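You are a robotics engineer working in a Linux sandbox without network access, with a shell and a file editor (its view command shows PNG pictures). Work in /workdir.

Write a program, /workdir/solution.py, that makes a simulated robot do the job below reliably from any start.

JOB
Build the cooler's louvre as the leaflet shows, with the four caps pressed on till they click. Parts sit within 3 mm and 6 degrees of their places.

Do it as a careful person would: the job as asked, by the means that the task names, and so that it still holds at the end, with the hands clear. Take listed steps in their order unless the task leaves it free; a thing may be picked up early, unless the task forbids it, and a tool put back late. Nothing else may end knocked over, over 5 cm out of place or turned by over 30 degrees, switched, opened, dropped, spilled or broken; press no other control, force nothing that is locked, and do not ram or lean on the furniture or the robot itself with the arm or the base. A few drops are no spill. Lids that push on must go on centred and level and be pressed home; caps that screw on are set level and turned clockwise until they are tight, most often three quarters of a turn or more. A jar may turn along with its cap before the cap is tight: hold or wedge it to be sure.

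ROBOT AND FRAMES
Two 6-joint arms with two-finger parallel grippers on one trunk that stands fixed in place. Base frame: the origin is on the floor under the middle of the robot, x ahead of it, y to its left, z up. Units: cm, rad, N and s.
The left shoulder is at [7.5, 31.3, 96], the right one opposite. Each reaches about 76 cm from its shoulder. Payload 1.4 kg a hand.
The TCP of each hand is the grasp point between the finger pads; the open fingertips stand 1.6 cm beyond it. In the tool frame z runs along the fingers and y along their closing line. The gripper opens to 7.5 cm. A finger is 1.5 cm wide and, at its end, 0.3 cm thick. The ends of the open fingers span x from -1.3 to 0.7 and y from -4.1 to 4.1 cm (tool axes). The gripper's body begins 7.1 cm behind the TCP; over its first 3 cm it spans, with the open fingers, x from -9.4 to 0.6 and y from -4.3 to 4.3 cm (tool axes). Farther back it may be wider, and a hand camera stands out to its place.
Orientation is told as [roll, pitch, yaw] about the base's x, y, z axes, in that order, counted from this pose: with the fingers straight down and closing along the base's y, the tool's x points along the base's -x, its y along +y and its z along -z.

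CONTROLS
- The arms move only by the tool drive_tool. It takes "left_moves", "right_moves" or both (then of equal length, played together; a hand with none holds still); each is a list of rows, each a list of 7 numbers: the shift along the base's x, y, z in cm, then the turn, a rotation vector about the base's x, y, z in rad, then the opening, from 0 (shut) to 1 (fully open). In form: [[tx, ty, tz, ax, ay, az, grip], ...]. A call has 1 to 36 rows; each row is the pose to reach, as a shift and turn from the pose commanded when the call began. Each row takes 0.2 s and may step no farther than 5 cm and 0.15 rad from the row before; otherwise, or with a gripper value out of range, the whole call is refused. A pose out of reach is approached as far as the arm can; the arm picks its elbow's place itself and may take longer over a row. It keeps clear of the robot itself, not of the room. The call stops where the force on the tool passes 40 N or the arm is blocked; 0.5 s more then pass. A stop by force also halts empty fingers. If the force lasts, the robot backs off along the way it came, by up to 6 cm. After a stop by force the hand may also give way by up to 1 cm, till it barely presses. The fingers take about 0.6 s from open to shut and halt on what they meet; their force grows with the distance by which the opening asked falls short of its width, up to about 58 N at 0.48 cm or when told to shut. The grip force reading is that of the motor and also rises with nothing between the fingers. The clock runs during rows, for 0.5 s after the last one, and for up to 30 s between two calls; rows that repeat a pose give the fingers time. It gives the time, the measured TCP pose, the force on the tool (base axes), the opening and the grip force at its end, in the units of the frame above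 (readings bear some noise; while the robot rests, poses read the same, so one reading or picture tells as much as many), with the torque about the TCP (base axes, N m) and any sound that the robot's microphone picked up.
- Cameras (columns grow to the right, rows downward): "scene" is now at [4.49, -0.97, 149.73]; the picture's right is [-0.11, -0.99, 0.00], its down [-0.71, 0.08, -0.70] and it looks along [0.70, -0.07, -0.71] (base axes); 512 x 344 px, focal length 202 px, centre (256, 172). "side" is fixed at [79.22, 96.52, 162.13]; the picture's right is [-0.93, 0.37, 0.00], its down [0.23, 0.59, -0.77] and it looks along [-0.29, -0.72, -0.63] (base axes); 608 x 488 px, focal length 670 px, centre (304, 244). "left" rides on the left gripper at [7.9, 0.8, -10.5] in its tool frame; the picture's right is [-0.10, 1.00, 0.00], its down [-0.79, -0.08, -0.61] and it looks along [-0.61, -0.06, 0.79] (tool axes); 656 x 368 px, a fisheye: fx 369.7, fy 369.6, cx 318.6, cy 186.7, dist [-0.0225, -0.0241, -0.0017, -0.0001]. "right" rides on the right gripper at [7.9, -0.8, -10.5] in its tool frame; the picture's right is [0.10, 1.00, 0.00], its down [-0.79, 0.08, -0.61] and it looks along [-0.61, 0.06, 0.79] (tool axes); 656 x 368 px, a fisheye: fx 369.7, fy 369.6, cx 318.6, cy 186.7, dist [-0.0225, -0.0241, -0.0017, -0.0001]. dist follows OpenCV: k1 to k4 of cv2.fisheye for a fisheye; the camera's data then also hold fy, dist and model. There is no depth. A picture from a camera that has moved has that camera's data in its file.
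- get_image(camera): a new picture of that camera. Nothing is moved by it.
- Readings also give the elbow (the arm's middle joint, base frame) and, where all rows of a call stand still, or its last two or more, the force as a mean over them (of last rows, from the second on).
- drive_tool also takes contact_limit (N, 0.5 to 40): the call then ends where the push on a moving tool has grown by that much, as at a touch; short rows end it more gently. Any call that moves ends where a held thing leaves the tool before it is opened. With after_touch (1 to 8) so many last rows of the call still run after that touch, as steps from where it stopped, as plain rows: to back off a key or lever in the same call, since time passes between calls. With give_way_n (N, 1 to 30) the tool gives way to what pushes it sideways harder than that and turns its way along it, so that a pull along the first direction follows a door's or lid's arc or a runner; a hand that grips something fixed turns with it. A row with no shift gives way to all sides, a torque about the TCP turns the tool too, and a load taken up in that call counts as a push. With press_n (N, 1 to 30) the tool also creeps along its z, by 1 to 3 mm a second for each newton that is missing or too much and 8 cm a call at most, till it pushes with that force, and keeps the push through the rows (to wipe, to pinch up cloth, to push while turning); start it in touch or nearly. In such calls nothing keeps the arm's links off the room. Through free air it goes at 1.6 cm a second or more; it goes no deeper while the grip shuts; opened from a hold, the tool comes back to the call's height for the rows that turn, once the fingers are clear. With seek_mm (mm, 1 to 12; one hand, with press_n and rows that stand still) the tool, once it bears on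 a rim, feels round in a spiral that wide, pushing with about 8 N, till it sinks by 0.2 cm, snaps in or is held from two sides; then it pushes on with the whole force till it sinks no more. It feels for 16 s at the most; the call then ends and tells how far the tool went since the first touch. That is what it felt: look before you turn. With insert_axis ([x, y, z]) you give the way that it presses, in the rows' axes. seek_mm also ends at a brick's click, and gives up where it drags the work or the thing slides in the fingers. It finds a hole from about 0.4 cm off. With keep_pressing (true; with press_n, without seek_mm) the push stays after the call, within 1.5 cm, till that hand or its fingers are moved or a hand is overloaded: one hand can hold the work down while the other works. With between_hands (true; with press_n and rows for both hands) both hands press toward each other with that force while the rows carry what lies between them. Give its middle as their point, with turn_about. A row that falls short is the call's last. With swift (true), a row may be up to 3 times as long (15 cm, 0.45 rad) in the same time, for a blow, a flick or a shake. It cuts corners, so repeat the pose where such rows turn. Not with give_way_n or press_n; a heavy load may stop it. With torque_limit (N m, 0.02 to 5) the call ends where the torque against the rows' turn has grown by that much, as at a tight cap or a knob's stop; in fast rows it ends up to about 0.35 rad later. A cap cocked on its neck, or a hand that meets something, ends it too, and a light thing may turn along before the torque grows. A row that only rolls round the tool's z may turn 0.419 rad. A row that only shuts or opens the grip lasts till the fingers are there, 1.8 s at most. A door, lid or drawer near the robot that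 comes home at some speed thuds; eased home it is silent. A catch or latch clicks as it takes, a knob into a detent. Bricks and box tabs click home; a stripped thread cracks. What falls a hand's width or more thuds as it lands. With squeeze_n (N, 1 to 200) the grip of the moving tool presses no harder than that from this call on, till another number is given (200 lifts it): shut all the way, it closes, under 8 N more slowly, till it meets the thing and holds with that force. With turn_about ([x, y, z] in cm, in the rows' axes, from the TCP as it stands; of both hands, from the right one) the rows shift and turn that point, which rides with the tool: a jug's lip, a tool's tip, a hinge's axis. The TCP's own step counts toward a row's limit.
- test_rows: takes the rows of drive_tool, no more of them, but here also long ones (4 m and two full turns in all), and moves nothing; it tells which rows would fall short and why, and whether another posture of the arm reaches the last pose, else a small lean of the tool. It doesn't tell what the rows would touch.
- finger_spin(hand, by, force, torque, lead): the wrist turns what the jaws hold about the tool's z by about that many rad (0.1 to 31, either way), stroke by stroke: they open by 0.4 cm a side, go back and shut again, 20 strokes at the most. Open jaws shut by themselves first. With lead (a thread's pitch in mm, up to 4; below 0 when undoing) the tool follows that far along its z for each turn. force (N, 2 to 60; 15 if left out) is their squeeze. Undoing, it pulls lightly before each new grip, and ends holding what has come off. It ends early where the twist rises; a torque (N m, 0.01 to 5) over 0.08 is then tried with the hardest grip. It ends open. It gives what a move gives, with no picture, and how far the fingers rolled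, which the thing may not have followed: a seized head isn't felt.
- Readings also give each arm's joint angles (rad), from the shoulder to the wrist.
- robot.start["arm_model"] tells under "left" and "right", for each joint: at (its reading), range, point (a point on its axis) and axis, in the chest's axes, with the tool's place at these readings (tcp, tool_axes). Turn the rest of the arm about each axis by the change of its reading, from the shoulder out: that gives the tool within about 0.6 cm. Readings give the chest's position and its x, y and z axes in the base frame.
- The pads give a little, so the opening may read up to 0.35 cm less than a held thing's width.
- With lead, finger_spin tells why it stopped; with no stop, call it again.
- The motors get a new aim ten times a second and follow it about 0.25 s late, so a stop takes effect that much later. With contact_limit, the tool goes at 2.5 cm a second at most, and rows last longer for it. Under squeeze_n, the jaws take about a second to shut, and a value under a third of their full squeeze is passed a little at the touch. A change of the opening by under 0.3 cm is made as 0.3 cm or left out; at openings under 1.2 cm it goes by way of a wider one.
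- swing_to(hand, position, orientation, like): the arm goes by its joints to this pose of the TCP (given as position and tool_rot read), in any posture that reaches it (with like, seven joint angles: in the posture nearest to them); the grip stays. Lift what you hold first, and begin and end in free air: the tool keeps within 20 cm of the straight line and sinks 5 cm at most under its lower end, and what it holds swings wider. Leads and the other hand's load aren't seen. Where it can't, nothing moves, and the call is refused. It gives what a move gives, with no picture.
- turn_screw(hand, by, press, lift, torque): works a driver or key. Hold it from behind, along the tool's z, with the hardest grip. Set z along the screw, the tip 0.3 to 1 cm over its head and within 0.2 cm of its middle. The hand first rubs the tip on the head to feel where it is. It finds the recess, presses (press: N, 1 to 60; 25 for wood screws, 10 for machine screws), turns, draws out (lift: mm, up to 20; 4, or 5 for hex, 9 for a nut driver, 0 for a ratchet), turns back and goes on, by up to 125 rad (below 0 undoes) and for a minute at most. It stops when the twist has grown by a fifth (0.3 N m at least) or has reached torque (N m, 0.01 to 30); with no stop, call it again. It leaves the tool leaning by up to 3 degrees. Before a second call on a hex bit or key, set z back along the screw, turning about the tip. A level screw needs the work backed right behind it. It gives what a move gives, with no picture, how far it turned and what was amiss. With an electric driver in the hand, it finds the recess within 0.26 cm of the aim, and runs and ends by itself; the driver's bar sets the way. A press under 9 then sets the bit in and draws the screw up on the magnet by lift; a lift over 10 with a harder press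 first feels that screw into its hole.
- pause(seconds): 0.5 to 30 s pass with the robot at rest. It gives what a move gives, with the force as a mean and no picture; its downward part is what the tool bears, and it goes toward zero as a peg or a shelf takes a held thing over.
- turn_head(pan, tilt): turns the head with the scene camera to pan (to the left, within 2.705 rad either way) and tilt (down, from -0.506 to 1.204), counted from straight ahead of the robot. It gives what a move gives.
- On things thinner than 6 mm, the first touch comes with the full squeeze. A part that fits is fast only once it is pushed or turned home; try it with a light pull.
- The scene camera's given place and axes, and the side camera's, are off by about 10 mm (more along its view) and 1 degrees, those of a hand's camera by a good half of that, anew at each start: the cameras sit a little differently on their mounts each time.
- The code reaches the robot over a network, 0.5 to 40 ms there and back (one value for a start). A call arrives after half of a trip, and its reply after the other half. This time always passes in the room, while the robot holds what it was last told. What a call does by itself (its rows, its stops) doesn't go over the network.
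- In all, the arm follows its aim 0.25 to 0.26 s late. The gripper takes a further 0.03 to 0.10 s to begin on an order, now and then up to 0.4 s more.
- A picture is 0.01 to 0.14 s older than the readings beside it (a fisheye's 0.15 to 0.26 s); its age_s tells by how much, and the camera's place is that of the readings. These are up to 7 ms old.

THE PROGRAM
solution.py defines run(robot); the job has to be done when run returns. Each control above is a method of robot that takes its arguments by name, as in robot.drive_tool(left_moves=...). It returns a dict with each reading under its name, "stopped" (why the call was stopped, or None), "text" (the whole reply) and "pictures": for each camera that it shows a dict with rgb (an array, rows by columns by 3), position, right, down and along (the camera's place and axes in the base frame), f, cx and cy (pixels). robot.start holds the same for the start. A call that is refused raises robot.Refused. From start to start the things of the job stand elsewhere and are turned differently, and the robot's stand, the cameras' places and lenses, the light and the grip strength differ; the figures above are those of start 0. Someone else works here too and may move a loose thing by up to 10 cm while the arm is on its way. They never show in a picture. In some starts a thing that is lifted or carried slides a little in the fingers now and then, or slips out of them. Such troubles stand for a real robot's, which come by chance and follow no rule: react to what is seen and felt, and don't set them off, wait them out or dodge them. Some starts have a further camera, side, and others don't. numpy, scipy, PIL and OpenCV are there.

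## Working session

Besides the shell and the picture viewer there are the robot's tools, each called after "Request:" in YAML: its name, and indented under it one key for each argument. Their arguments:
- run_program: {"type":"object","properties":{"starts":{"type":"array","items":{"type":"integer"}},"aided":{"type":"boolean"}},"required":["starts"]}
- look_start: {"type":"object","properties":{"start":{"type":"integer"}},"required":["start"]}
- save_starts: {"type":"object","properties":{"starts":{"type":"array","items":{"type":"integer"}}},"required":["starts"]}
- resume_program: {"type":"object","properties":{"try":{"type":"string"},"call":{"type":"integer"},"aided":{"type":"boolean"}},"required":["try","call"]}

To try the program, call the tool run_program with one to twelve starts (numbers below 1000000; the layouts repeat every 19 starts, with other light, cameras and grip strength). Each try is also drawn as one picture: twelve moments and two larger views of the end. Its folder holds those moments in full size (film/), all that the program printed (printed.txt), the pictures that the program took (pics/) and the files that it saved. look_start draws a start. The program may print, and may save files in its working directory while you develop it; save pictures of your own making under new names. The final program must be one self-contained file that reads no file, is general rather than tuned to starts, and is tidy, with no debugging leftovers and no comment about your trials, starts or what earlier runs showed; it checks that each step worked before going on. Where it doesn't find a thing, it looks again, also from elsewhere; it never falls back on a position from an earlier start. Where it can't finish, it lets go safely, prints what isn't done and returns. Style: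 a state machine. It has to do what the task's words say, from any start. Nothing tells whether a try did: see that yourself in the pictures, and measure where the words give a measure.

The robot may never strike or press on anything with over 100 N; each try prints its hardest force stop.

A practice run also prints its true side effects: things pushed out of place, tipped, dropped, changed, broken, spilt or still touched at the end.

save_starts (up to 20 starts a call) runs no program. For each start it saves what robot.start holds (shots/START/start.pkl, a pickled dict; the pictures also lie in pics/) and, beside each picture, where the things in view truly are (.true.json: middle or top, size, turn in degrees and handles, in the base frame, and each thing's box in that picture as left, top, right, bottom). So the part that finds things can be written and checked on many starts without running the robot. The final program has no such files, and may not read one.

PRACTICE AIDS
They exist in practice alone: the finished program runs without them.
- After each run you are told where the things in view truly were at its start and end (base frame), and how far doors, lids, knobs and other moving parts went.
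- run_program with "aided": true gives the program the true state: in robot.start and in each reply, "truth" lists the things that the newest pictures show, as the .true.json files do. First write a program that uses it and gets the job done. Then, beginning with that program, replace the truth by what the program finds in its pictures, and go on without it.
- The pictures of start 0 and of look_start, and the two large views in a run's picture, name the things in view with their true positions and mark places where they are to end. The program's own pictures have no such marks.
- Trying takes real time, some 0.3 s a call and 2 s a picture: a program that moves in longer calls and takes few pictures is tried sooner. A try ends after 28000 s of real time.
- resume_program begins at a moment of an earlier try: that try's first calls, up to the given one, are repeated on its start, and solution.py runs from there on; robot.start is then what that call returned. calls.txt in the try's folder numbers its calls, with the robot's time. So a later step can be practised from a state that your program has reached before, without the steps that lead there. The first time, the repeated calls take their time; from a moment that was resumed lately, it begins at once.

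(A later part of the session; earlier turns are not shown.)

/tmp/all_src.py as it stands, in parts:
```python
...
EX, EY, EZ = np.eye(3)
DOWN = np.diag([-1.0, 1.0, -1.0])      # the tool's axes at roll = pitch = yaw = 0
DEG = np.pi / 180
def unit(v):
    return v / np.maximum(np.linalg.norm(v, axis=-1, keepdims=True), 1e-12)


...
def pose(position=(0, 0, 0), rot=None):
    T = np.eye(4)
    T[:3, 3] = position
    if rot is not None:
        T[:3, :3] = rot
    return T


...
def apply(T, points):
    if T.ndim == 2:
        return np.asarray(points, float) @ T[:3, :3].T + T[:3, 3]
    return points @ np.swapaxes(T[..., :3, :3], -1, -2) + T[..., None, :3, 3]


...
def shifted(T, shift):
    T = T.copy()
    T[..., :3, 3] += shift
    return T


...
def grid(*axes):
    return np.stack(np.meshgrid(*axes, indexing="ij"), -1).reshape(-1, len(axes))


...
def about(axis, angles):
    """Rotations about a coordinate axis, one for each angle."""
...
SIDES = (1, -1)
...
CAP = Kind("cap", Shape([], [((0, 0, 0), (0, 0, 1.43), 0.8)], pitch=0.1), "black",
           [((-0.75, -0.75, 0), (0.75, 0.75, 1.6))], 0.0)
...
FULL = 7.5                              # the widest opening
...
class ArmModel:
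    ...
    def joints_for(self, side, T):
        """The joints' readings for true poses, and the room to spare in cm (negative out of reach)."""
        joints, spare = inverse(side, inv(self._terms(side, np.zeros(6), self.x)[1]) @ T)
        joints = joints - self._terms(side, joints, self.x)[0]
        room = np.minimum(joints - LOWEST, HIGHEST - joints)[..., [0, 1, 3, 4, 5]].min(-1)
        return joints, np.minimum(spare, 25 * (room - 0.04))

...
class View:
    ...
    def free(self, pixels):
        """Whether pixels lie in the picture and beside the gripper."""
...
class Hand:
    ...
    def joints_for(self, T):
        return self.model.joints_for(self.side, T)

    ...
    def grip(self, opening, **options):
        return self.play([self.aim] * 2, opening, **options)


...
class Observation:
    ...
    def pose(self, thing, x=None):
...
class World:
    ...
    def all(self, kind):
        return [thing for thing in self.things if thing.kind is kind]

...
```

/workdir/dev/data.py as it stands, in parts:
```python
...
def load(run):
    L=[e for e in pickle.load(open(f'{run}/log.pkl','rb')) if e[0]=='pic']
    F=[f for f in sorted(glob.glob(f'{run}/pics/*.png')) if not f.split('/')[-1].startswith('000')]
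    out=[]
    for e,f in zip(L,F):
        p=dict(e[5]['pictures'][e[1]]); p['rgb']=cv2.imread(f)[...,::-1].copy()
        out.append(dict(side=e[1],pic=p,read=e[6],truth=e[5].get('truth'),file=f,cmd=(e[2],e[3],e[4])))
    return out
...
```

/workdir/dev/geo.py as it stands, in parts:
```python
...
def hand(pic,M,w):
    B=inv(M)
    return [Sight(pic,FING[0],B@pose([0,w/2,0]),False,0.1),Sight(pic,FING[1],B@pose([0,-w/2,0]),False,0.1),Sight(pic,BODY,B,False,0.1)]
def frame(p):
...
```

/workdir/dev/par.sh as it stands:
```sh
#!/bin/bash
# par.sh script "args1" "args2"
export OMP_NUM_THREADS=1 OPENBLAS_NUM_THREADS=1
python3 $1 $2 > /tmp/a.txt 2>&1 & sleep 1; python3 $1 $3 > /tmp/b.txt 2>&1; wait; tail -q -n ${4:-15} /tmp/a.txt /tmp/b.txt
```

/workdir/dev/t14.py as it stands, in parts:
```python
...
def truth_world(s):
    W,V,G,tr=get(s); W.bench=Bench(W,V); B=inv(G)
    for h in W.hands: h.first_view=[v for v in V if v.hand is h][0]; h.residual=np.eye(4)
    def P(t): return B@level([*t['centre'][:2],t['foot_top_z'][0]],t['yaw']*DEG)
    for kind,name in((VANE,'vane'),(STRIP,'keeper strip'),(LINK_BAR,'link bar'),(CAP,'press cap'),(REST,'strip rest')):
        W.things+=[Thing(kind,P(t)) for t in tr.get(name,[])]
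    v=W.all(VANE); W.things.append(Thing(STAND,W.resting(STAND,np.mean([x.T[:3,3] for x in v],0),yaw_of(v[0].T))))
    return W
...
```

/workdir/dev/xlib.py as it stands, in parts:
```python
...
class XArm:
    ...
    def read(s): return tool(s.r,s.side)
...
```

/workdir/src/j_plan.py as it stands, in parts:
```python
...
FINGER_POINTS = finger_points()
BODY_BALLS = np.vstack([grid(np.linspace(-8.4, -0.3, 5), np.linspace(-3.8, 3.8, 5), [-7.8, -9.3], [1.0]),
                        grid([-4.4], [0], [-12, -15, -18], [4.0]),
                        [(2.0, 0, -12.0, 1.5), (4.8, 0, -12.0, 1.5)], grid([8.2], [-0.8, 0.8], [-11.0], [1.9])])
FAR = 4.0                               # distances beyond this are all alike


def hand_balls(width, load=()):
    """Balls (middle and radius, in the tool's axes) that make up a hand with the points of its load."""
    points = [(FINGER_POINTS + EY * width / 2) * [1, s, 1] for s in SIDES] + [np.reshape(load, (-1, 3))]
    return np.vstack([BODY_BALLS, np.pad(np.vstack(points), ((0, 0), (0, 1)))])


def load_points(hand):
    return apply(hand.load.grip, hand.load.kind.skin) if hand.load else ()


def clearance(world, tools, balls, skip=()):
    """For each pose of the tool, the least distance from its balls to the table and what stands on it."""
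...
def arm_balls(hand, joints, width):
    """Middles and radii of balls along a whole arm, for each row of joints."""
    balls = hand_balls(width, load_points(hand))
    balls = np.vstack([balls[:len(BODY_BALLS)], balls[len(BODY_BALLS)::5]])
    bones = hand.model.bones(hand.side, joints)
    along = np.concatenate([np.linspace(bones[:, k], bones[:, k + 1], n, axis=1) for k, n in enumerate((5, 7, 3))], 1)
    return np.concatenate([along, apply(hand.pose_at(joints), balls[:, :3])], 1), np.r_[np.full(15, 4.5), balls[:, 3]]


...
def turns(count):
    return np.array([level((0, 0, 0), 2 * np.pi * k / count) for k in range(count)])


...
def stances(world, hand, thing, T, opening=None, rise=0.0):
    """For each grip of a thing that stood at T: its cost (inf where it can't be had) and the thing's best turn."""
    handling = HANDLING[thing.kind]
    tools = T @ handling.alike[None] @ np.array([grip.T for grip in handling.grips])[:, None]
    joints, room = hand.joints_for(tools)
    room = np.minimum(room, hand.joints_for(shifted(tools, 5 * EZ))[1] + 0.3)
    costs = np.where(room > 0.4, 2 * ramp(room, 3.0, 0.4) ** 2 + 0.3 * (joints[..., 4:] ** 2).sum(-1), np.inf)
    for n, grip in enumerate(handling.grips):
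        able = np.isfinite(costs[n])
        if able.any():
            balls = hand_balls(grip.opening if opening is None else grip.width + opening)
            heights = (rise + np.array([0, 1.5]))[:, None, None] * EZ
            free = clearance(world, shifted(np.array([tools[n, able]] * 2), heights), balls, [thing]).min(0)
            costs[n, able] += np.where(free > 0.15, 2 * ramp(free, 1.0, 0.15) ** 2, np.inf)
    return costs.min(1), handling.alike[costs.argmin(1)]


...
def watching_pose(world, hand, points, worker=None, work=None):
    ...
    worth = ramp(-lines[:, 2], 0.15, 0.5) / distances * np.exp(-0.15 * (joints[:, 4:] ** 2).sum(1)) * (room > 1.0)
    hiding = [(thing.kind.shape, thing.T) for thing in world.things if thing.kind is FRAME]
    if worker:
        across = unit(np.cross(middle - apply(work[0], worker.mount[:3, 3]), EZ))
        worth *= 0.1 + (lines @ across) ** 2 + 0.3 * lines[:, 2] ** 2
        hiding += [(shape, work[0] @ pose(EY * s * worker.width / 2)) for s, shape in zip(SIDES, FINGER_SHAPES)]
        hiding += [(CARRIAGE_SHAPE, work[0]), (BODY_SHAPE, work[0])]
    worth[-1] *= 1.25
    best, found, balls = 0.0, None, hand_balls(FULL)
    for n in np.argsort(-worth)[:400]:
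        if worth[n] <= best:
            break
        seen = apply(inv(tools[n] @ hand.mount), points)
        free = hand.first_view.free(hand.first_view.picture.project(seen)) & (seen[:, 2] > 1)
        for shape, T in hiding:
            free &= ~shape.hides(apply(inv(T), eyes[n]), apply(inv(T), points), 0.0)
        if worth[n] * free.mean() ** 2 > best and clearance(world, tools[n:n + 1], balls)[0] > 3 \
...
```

```bash
cd /workdir; python3 - <<'E'
s=open('src/j_plan.py').read()
a=s.index("BODY_BALLS = "); b=s.index("FAR = 4.0")
s=s[:a]+'''BODY_BALLS = np.vstack([grid(np.linspace(-8.6, -0.2, 5), np.linspace(-3.5, 3.5, 5), [-7.9, -9.4], [1.0]),
                        grid([-9.3, 0.5], [-4.2, 4.2], [-7.2], [0.2]), grid([-4.4], [0], [-12, -15, -18], [4.0]),
                        [(2.0, 0, -12.5, 1.5), (4.8, 0.4, -12.5, 1.5), (8.4, 0.8, -12.6, 1.85), (7.9, 0.8, -10.6, 1.0)]])
'''+s[b:]
s=s.replace('''def hand_balls(width, load=()):
    """Balls (middle and radius, in the tool's axes) that make up a hand with the points of its load."""
    points = [(FINGER_POINTS + EY * width / 2) * [1, s, 1] for s in SIDES] + [np.reshape(load, (-1, 3))]
    return np.vstack([BODY_BALLS, np.pad(np.vstack(points), ((0, 0), (0, 1)))])


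def load_points(hand):
    return apply(hand.load.grip, hand.load.kind.skin) if hand.load else ()
''','''def hand_balls(hand, width, loaded=False):
    """Balls (middle and radius, in the tool's axes) that make up a hand, and its load."""
    points = [(FINGER_POINTS + EY * width / 2) * [1, s, 1] for s in SIDES]
    if loaded and hand.load:
        points.append(apply(hand.load.grip, hand.load.kind.skin))
    body = BODY_BALLS * [1, 1 if hand.side == "left" else -1, 1, 1]
    return np.vstack([body, np.pad(np.vstack(points), ((0, 0), (0, 1)))])
''')
s=s.replace("hand_balls(width, load_points(hand))","hand_balls(hand, width, True)").replace("hand_balls(grip.opening if","hand_balls(hand, grip.opening if").replace("hand_balls(FULL)","hand_balls(hand, FULL)")
open('src/j_plan.py','w').write(s)
E
cd dev; cat > t22.py <<'E'
from t14 import *
def true_world(s):
    W=truth_world(s); return W
for a in sys.argv[1:]:
    s=int(a); W=truth_world(s); F=W.frame.T
    for c in W.all(CAP):
        if any(np.isfinite(stances(W,h,c,c.T)[0]).any() for h in W.hands): continue
        res=[]
        for lean in (0,10,20,30):
            best=(-9,)
            for h in W.hands:
              for tilt in range(-30,76,2):
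                for sg in (1,-1):
                    rot=about(0,sg*lean*DEG)@about(1,-tilt*DEG)@DOWN
                    P=shifted(pose(-rot@[np.clip(tilt/80,-.6,.68),0,1.6],rot),max(0.7,0.25+1.4*np.sin(lean*DEG))*EZ)
                    T=c.T@turns(120)@P; j,room=h.joints_for(T); ok=room>-1.0
                    if not ok.any(): continue
                    B=hand_balls(h,2.6); free=clearance(W,T[ok],B[:len(BODY_BALLS)],[c]); f2=clearance(W,T[ok],B,[c]); m=np.minimum(room[ok]-.3,(free-.25)*2)-9*(f2<0); k=m.argmax()
                    if m[k]>best[0]: best=(m[k],h.side[0],tilt,sg*lean,round(room[ok][k],1),round(free[k],1))
            res.append(' '.join(map(str,best[1:])))
        print(s,c.T[:2,3].round(0),res,flush=True)
E
./par.sh t22.py "0 1 2 3 4 5 6 7 8" "9 10 11 12 13 14 15 16 17 18" 30
```

```text
1 [ 75. -10.] ['r 56 0 -0.4 0.2', 'r 54 10 0.5 0.6', 'r 52 20 1.6 1.0', 'r 50 30 2.7 1.4']
1 [65.  2.] ['l 38 0 -0.4 1.4', 'r 42 10 1.6 1.1', 'r 44 20 2.2 1.3', 'r 48 30 3.7 1.7']
6 [ 79. -34.] ['', 'r 56 10 -0.2 0.1', 'r 54 20 0.2 0.6', 'r 52 30 1.0 1.0']
6 [ 78. -23.] ['r 56 0 0.7 0.4', 'r 54 10 0.5 0.8', 'r 54 -20 1.3 0.8', 'r 54 -30 2.4 1.3']
7 [ 76. -44.] ['', '', 'r 58 -20 -0.3 0.1', 'r 58 -30 0.7 0.3']
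10 [73. -4.] ['r 54 0 -0.9 0.3', 'r 54 10 -0.6 0.2', 'r 52 20 -0.3 0.4', 'r 52 30 0.4 0.2']
11 [72. -7.] ['r 54 0 -0.6 0.2', 'r 52 -10 -0.3 0.3', '', 'r 48 30 0.2 0.1']
13 [71.  4.] ['l 54 0 0.3 0.3', 'l 54 10 0.6 0.5', 'l 52 -20 0.8 0.5', 'l 50 -30 1.1 0.5']
17 [72. -5.] ['r 54 0 0.5 0.3', 'r 52 10 0.7 0.7', 'r 48 20 0.5 0.2', 'r 46 -30 1.7 0.8']
17 [ 76. -15.] ['r 54 0 0.4 0.4', 'r 54 10 0.7 0.3', 'r 52 20 0.8 0.5', 'r 48 30 1.6 1.0']
18 [70. -6.] ['r 50 0 1.6 1.4', 'r 48 10 2.1 1.1', 'r 48 20 1.4 0.8', 'r 50 30 1.3 0.5']
```

```bash
cd /workdir/dev; cat > t23.py <<'E'
from t14 import *
def pinch(W,c,P0,lean=0):
    best=(-9,)
    for h in W.hands:
        B=hand_balls(h,2.6)
        for tilt in range(30,59,4):
            rot=about(1,-tilt*DEG)@DOWN
            P=shifted(pose(-rot@[np.clip(tilt/80,-.6,.68),0,1.6],rot),0.7*EZ)
            T=pose(P0)@turns(90)@P; j,room=h.joints_for(T); ok=room>-1.0
            if not ok.any(): continue
            free=clearance(W,T[ok],B[:len(BODY_BALLS)],[c]); f2=clearance(W,T[ok],B,[c]); m=np.minimum(room[ok]-.3,(free-.25)*2)-9*(f2<0)
            best=max(best,(round(m.max(),1),))
    return best[0]
for a in sys.argv[1:]:
    s=int(a); W=truth_world(s); F=W.frame.T
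    for c in W.all(CAP):
        p=pinch(W,c,c.T[:3,3])
        if p>0.5: continue
        best=(-9,)
        for h in W.hands:
            B=hand_balls(h,0.0)
            for th in range(35,70,3):
                for roll in range(-120,121,10):
                    rot=about(1,-th*DEG)@about(2,roll*DEG)@DOWN
                    P=pose(np.array([1.15,0,1.45])-rot@[0,0,1.6],rot)
                    T=c.T@turns(72)@P; j,room=h.joints_for(T); ok=room>0
                    if not ok.any(): continue
                    T=T[ok]; way=unit(T[:,:3,2]*[1,1,0])
                    free=np.min([clearance(W,shifted(T,-d*way),B,[c]) for d in (0,1.5,3)],0); m=np.minimum(room[ok]-.3,(free-.25)*2); k=m.argmax()
                    if m[k]>best[0]: best=(round(m[k],1),h.side[0],th,roll,round(room[ok][k],1),round(free[k],1),way[k])
        print(s,c.T[:2,3].round(0),'pinch',p,'hook',*best[:-1],best[-1] if len(best)>1 else '','then',[pinch(W,c,c.T[:3,3]-d*best[-1]) for d in (1.5,3)] if len(best)>1 else '',flush=True)
E
./par.sh t23.py "0 1 2 4 5 6 7 8" "10 11 13 16 17 18" 30
```

```text
1 [ 75. -10.] pinch -1.3 hook 2.2 r 50 -90 2.6 1.3 [ 0.999  0.04  -0.   ] then [np.float64(0.1), np.float64(1.3)]
1 [65.  2.] pinch -0.7 hook 0.2 r 59 20 0.6 0.3 [ 0.135  0.991 -0.   ] then [np.float64(-0.8), np.float64(-4.9)]
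6 [ 79. -34.] pinch -9 hook 2.1 r 62 90 2.5 1.3 [ 0.996  0.09  -0.   ] then [np.float64(-0.8), np.float64(-0.5)]
6 [ 78. -23.] pinch -0.1 hook 2.1 r 62 90 2.4 1.3 [ 0.786  0.618 -0.   ] then [np.float64(0.8), np.float64(1.1)]
7 [ 76. -44.] pinch -9 hook 1.4 r 65 -90 1.7 1.2 [ 0.881 -0.473 -0.   ] then [np.float64(-1.3), np.float64(0.1)]
10 [73. -4.] pinch -1.2 hook -1.7 r 59 -30 0.1 -0.6 [ 0.998  0.062 -0.   ] then [np.float64(0.2), np.float64(0.3)]
11 [72. -7.] pinch -0.8 hook -1.3 r 62 -70 0.2 -0.4 [ 0.833  0.553 -0.   ] then [np.float64(-0.9), np.float64(0.3)]
13 [71.  4.] pinch 0.0 hook -0.3 l 56 20 0.0 0.2 [ 0.888 -0.459 -0.   ] then [np.float64(0.2), np.float64(1.7)]
17 [72. -5.] pinch 0.2 hook -0.8 r 53 30 0.3 -0.2 [ 0.781  0.625 -0.   ] then [np.float64(0.6), np.float64(-1.3)]
17 [ 76. -15.] pinch 0.1 hook 0.6 r 62 40 0.9 0.7 [ 0.66   0.751 -0.   ] then [np.float64(0.0), np.float64(1.2)]
```

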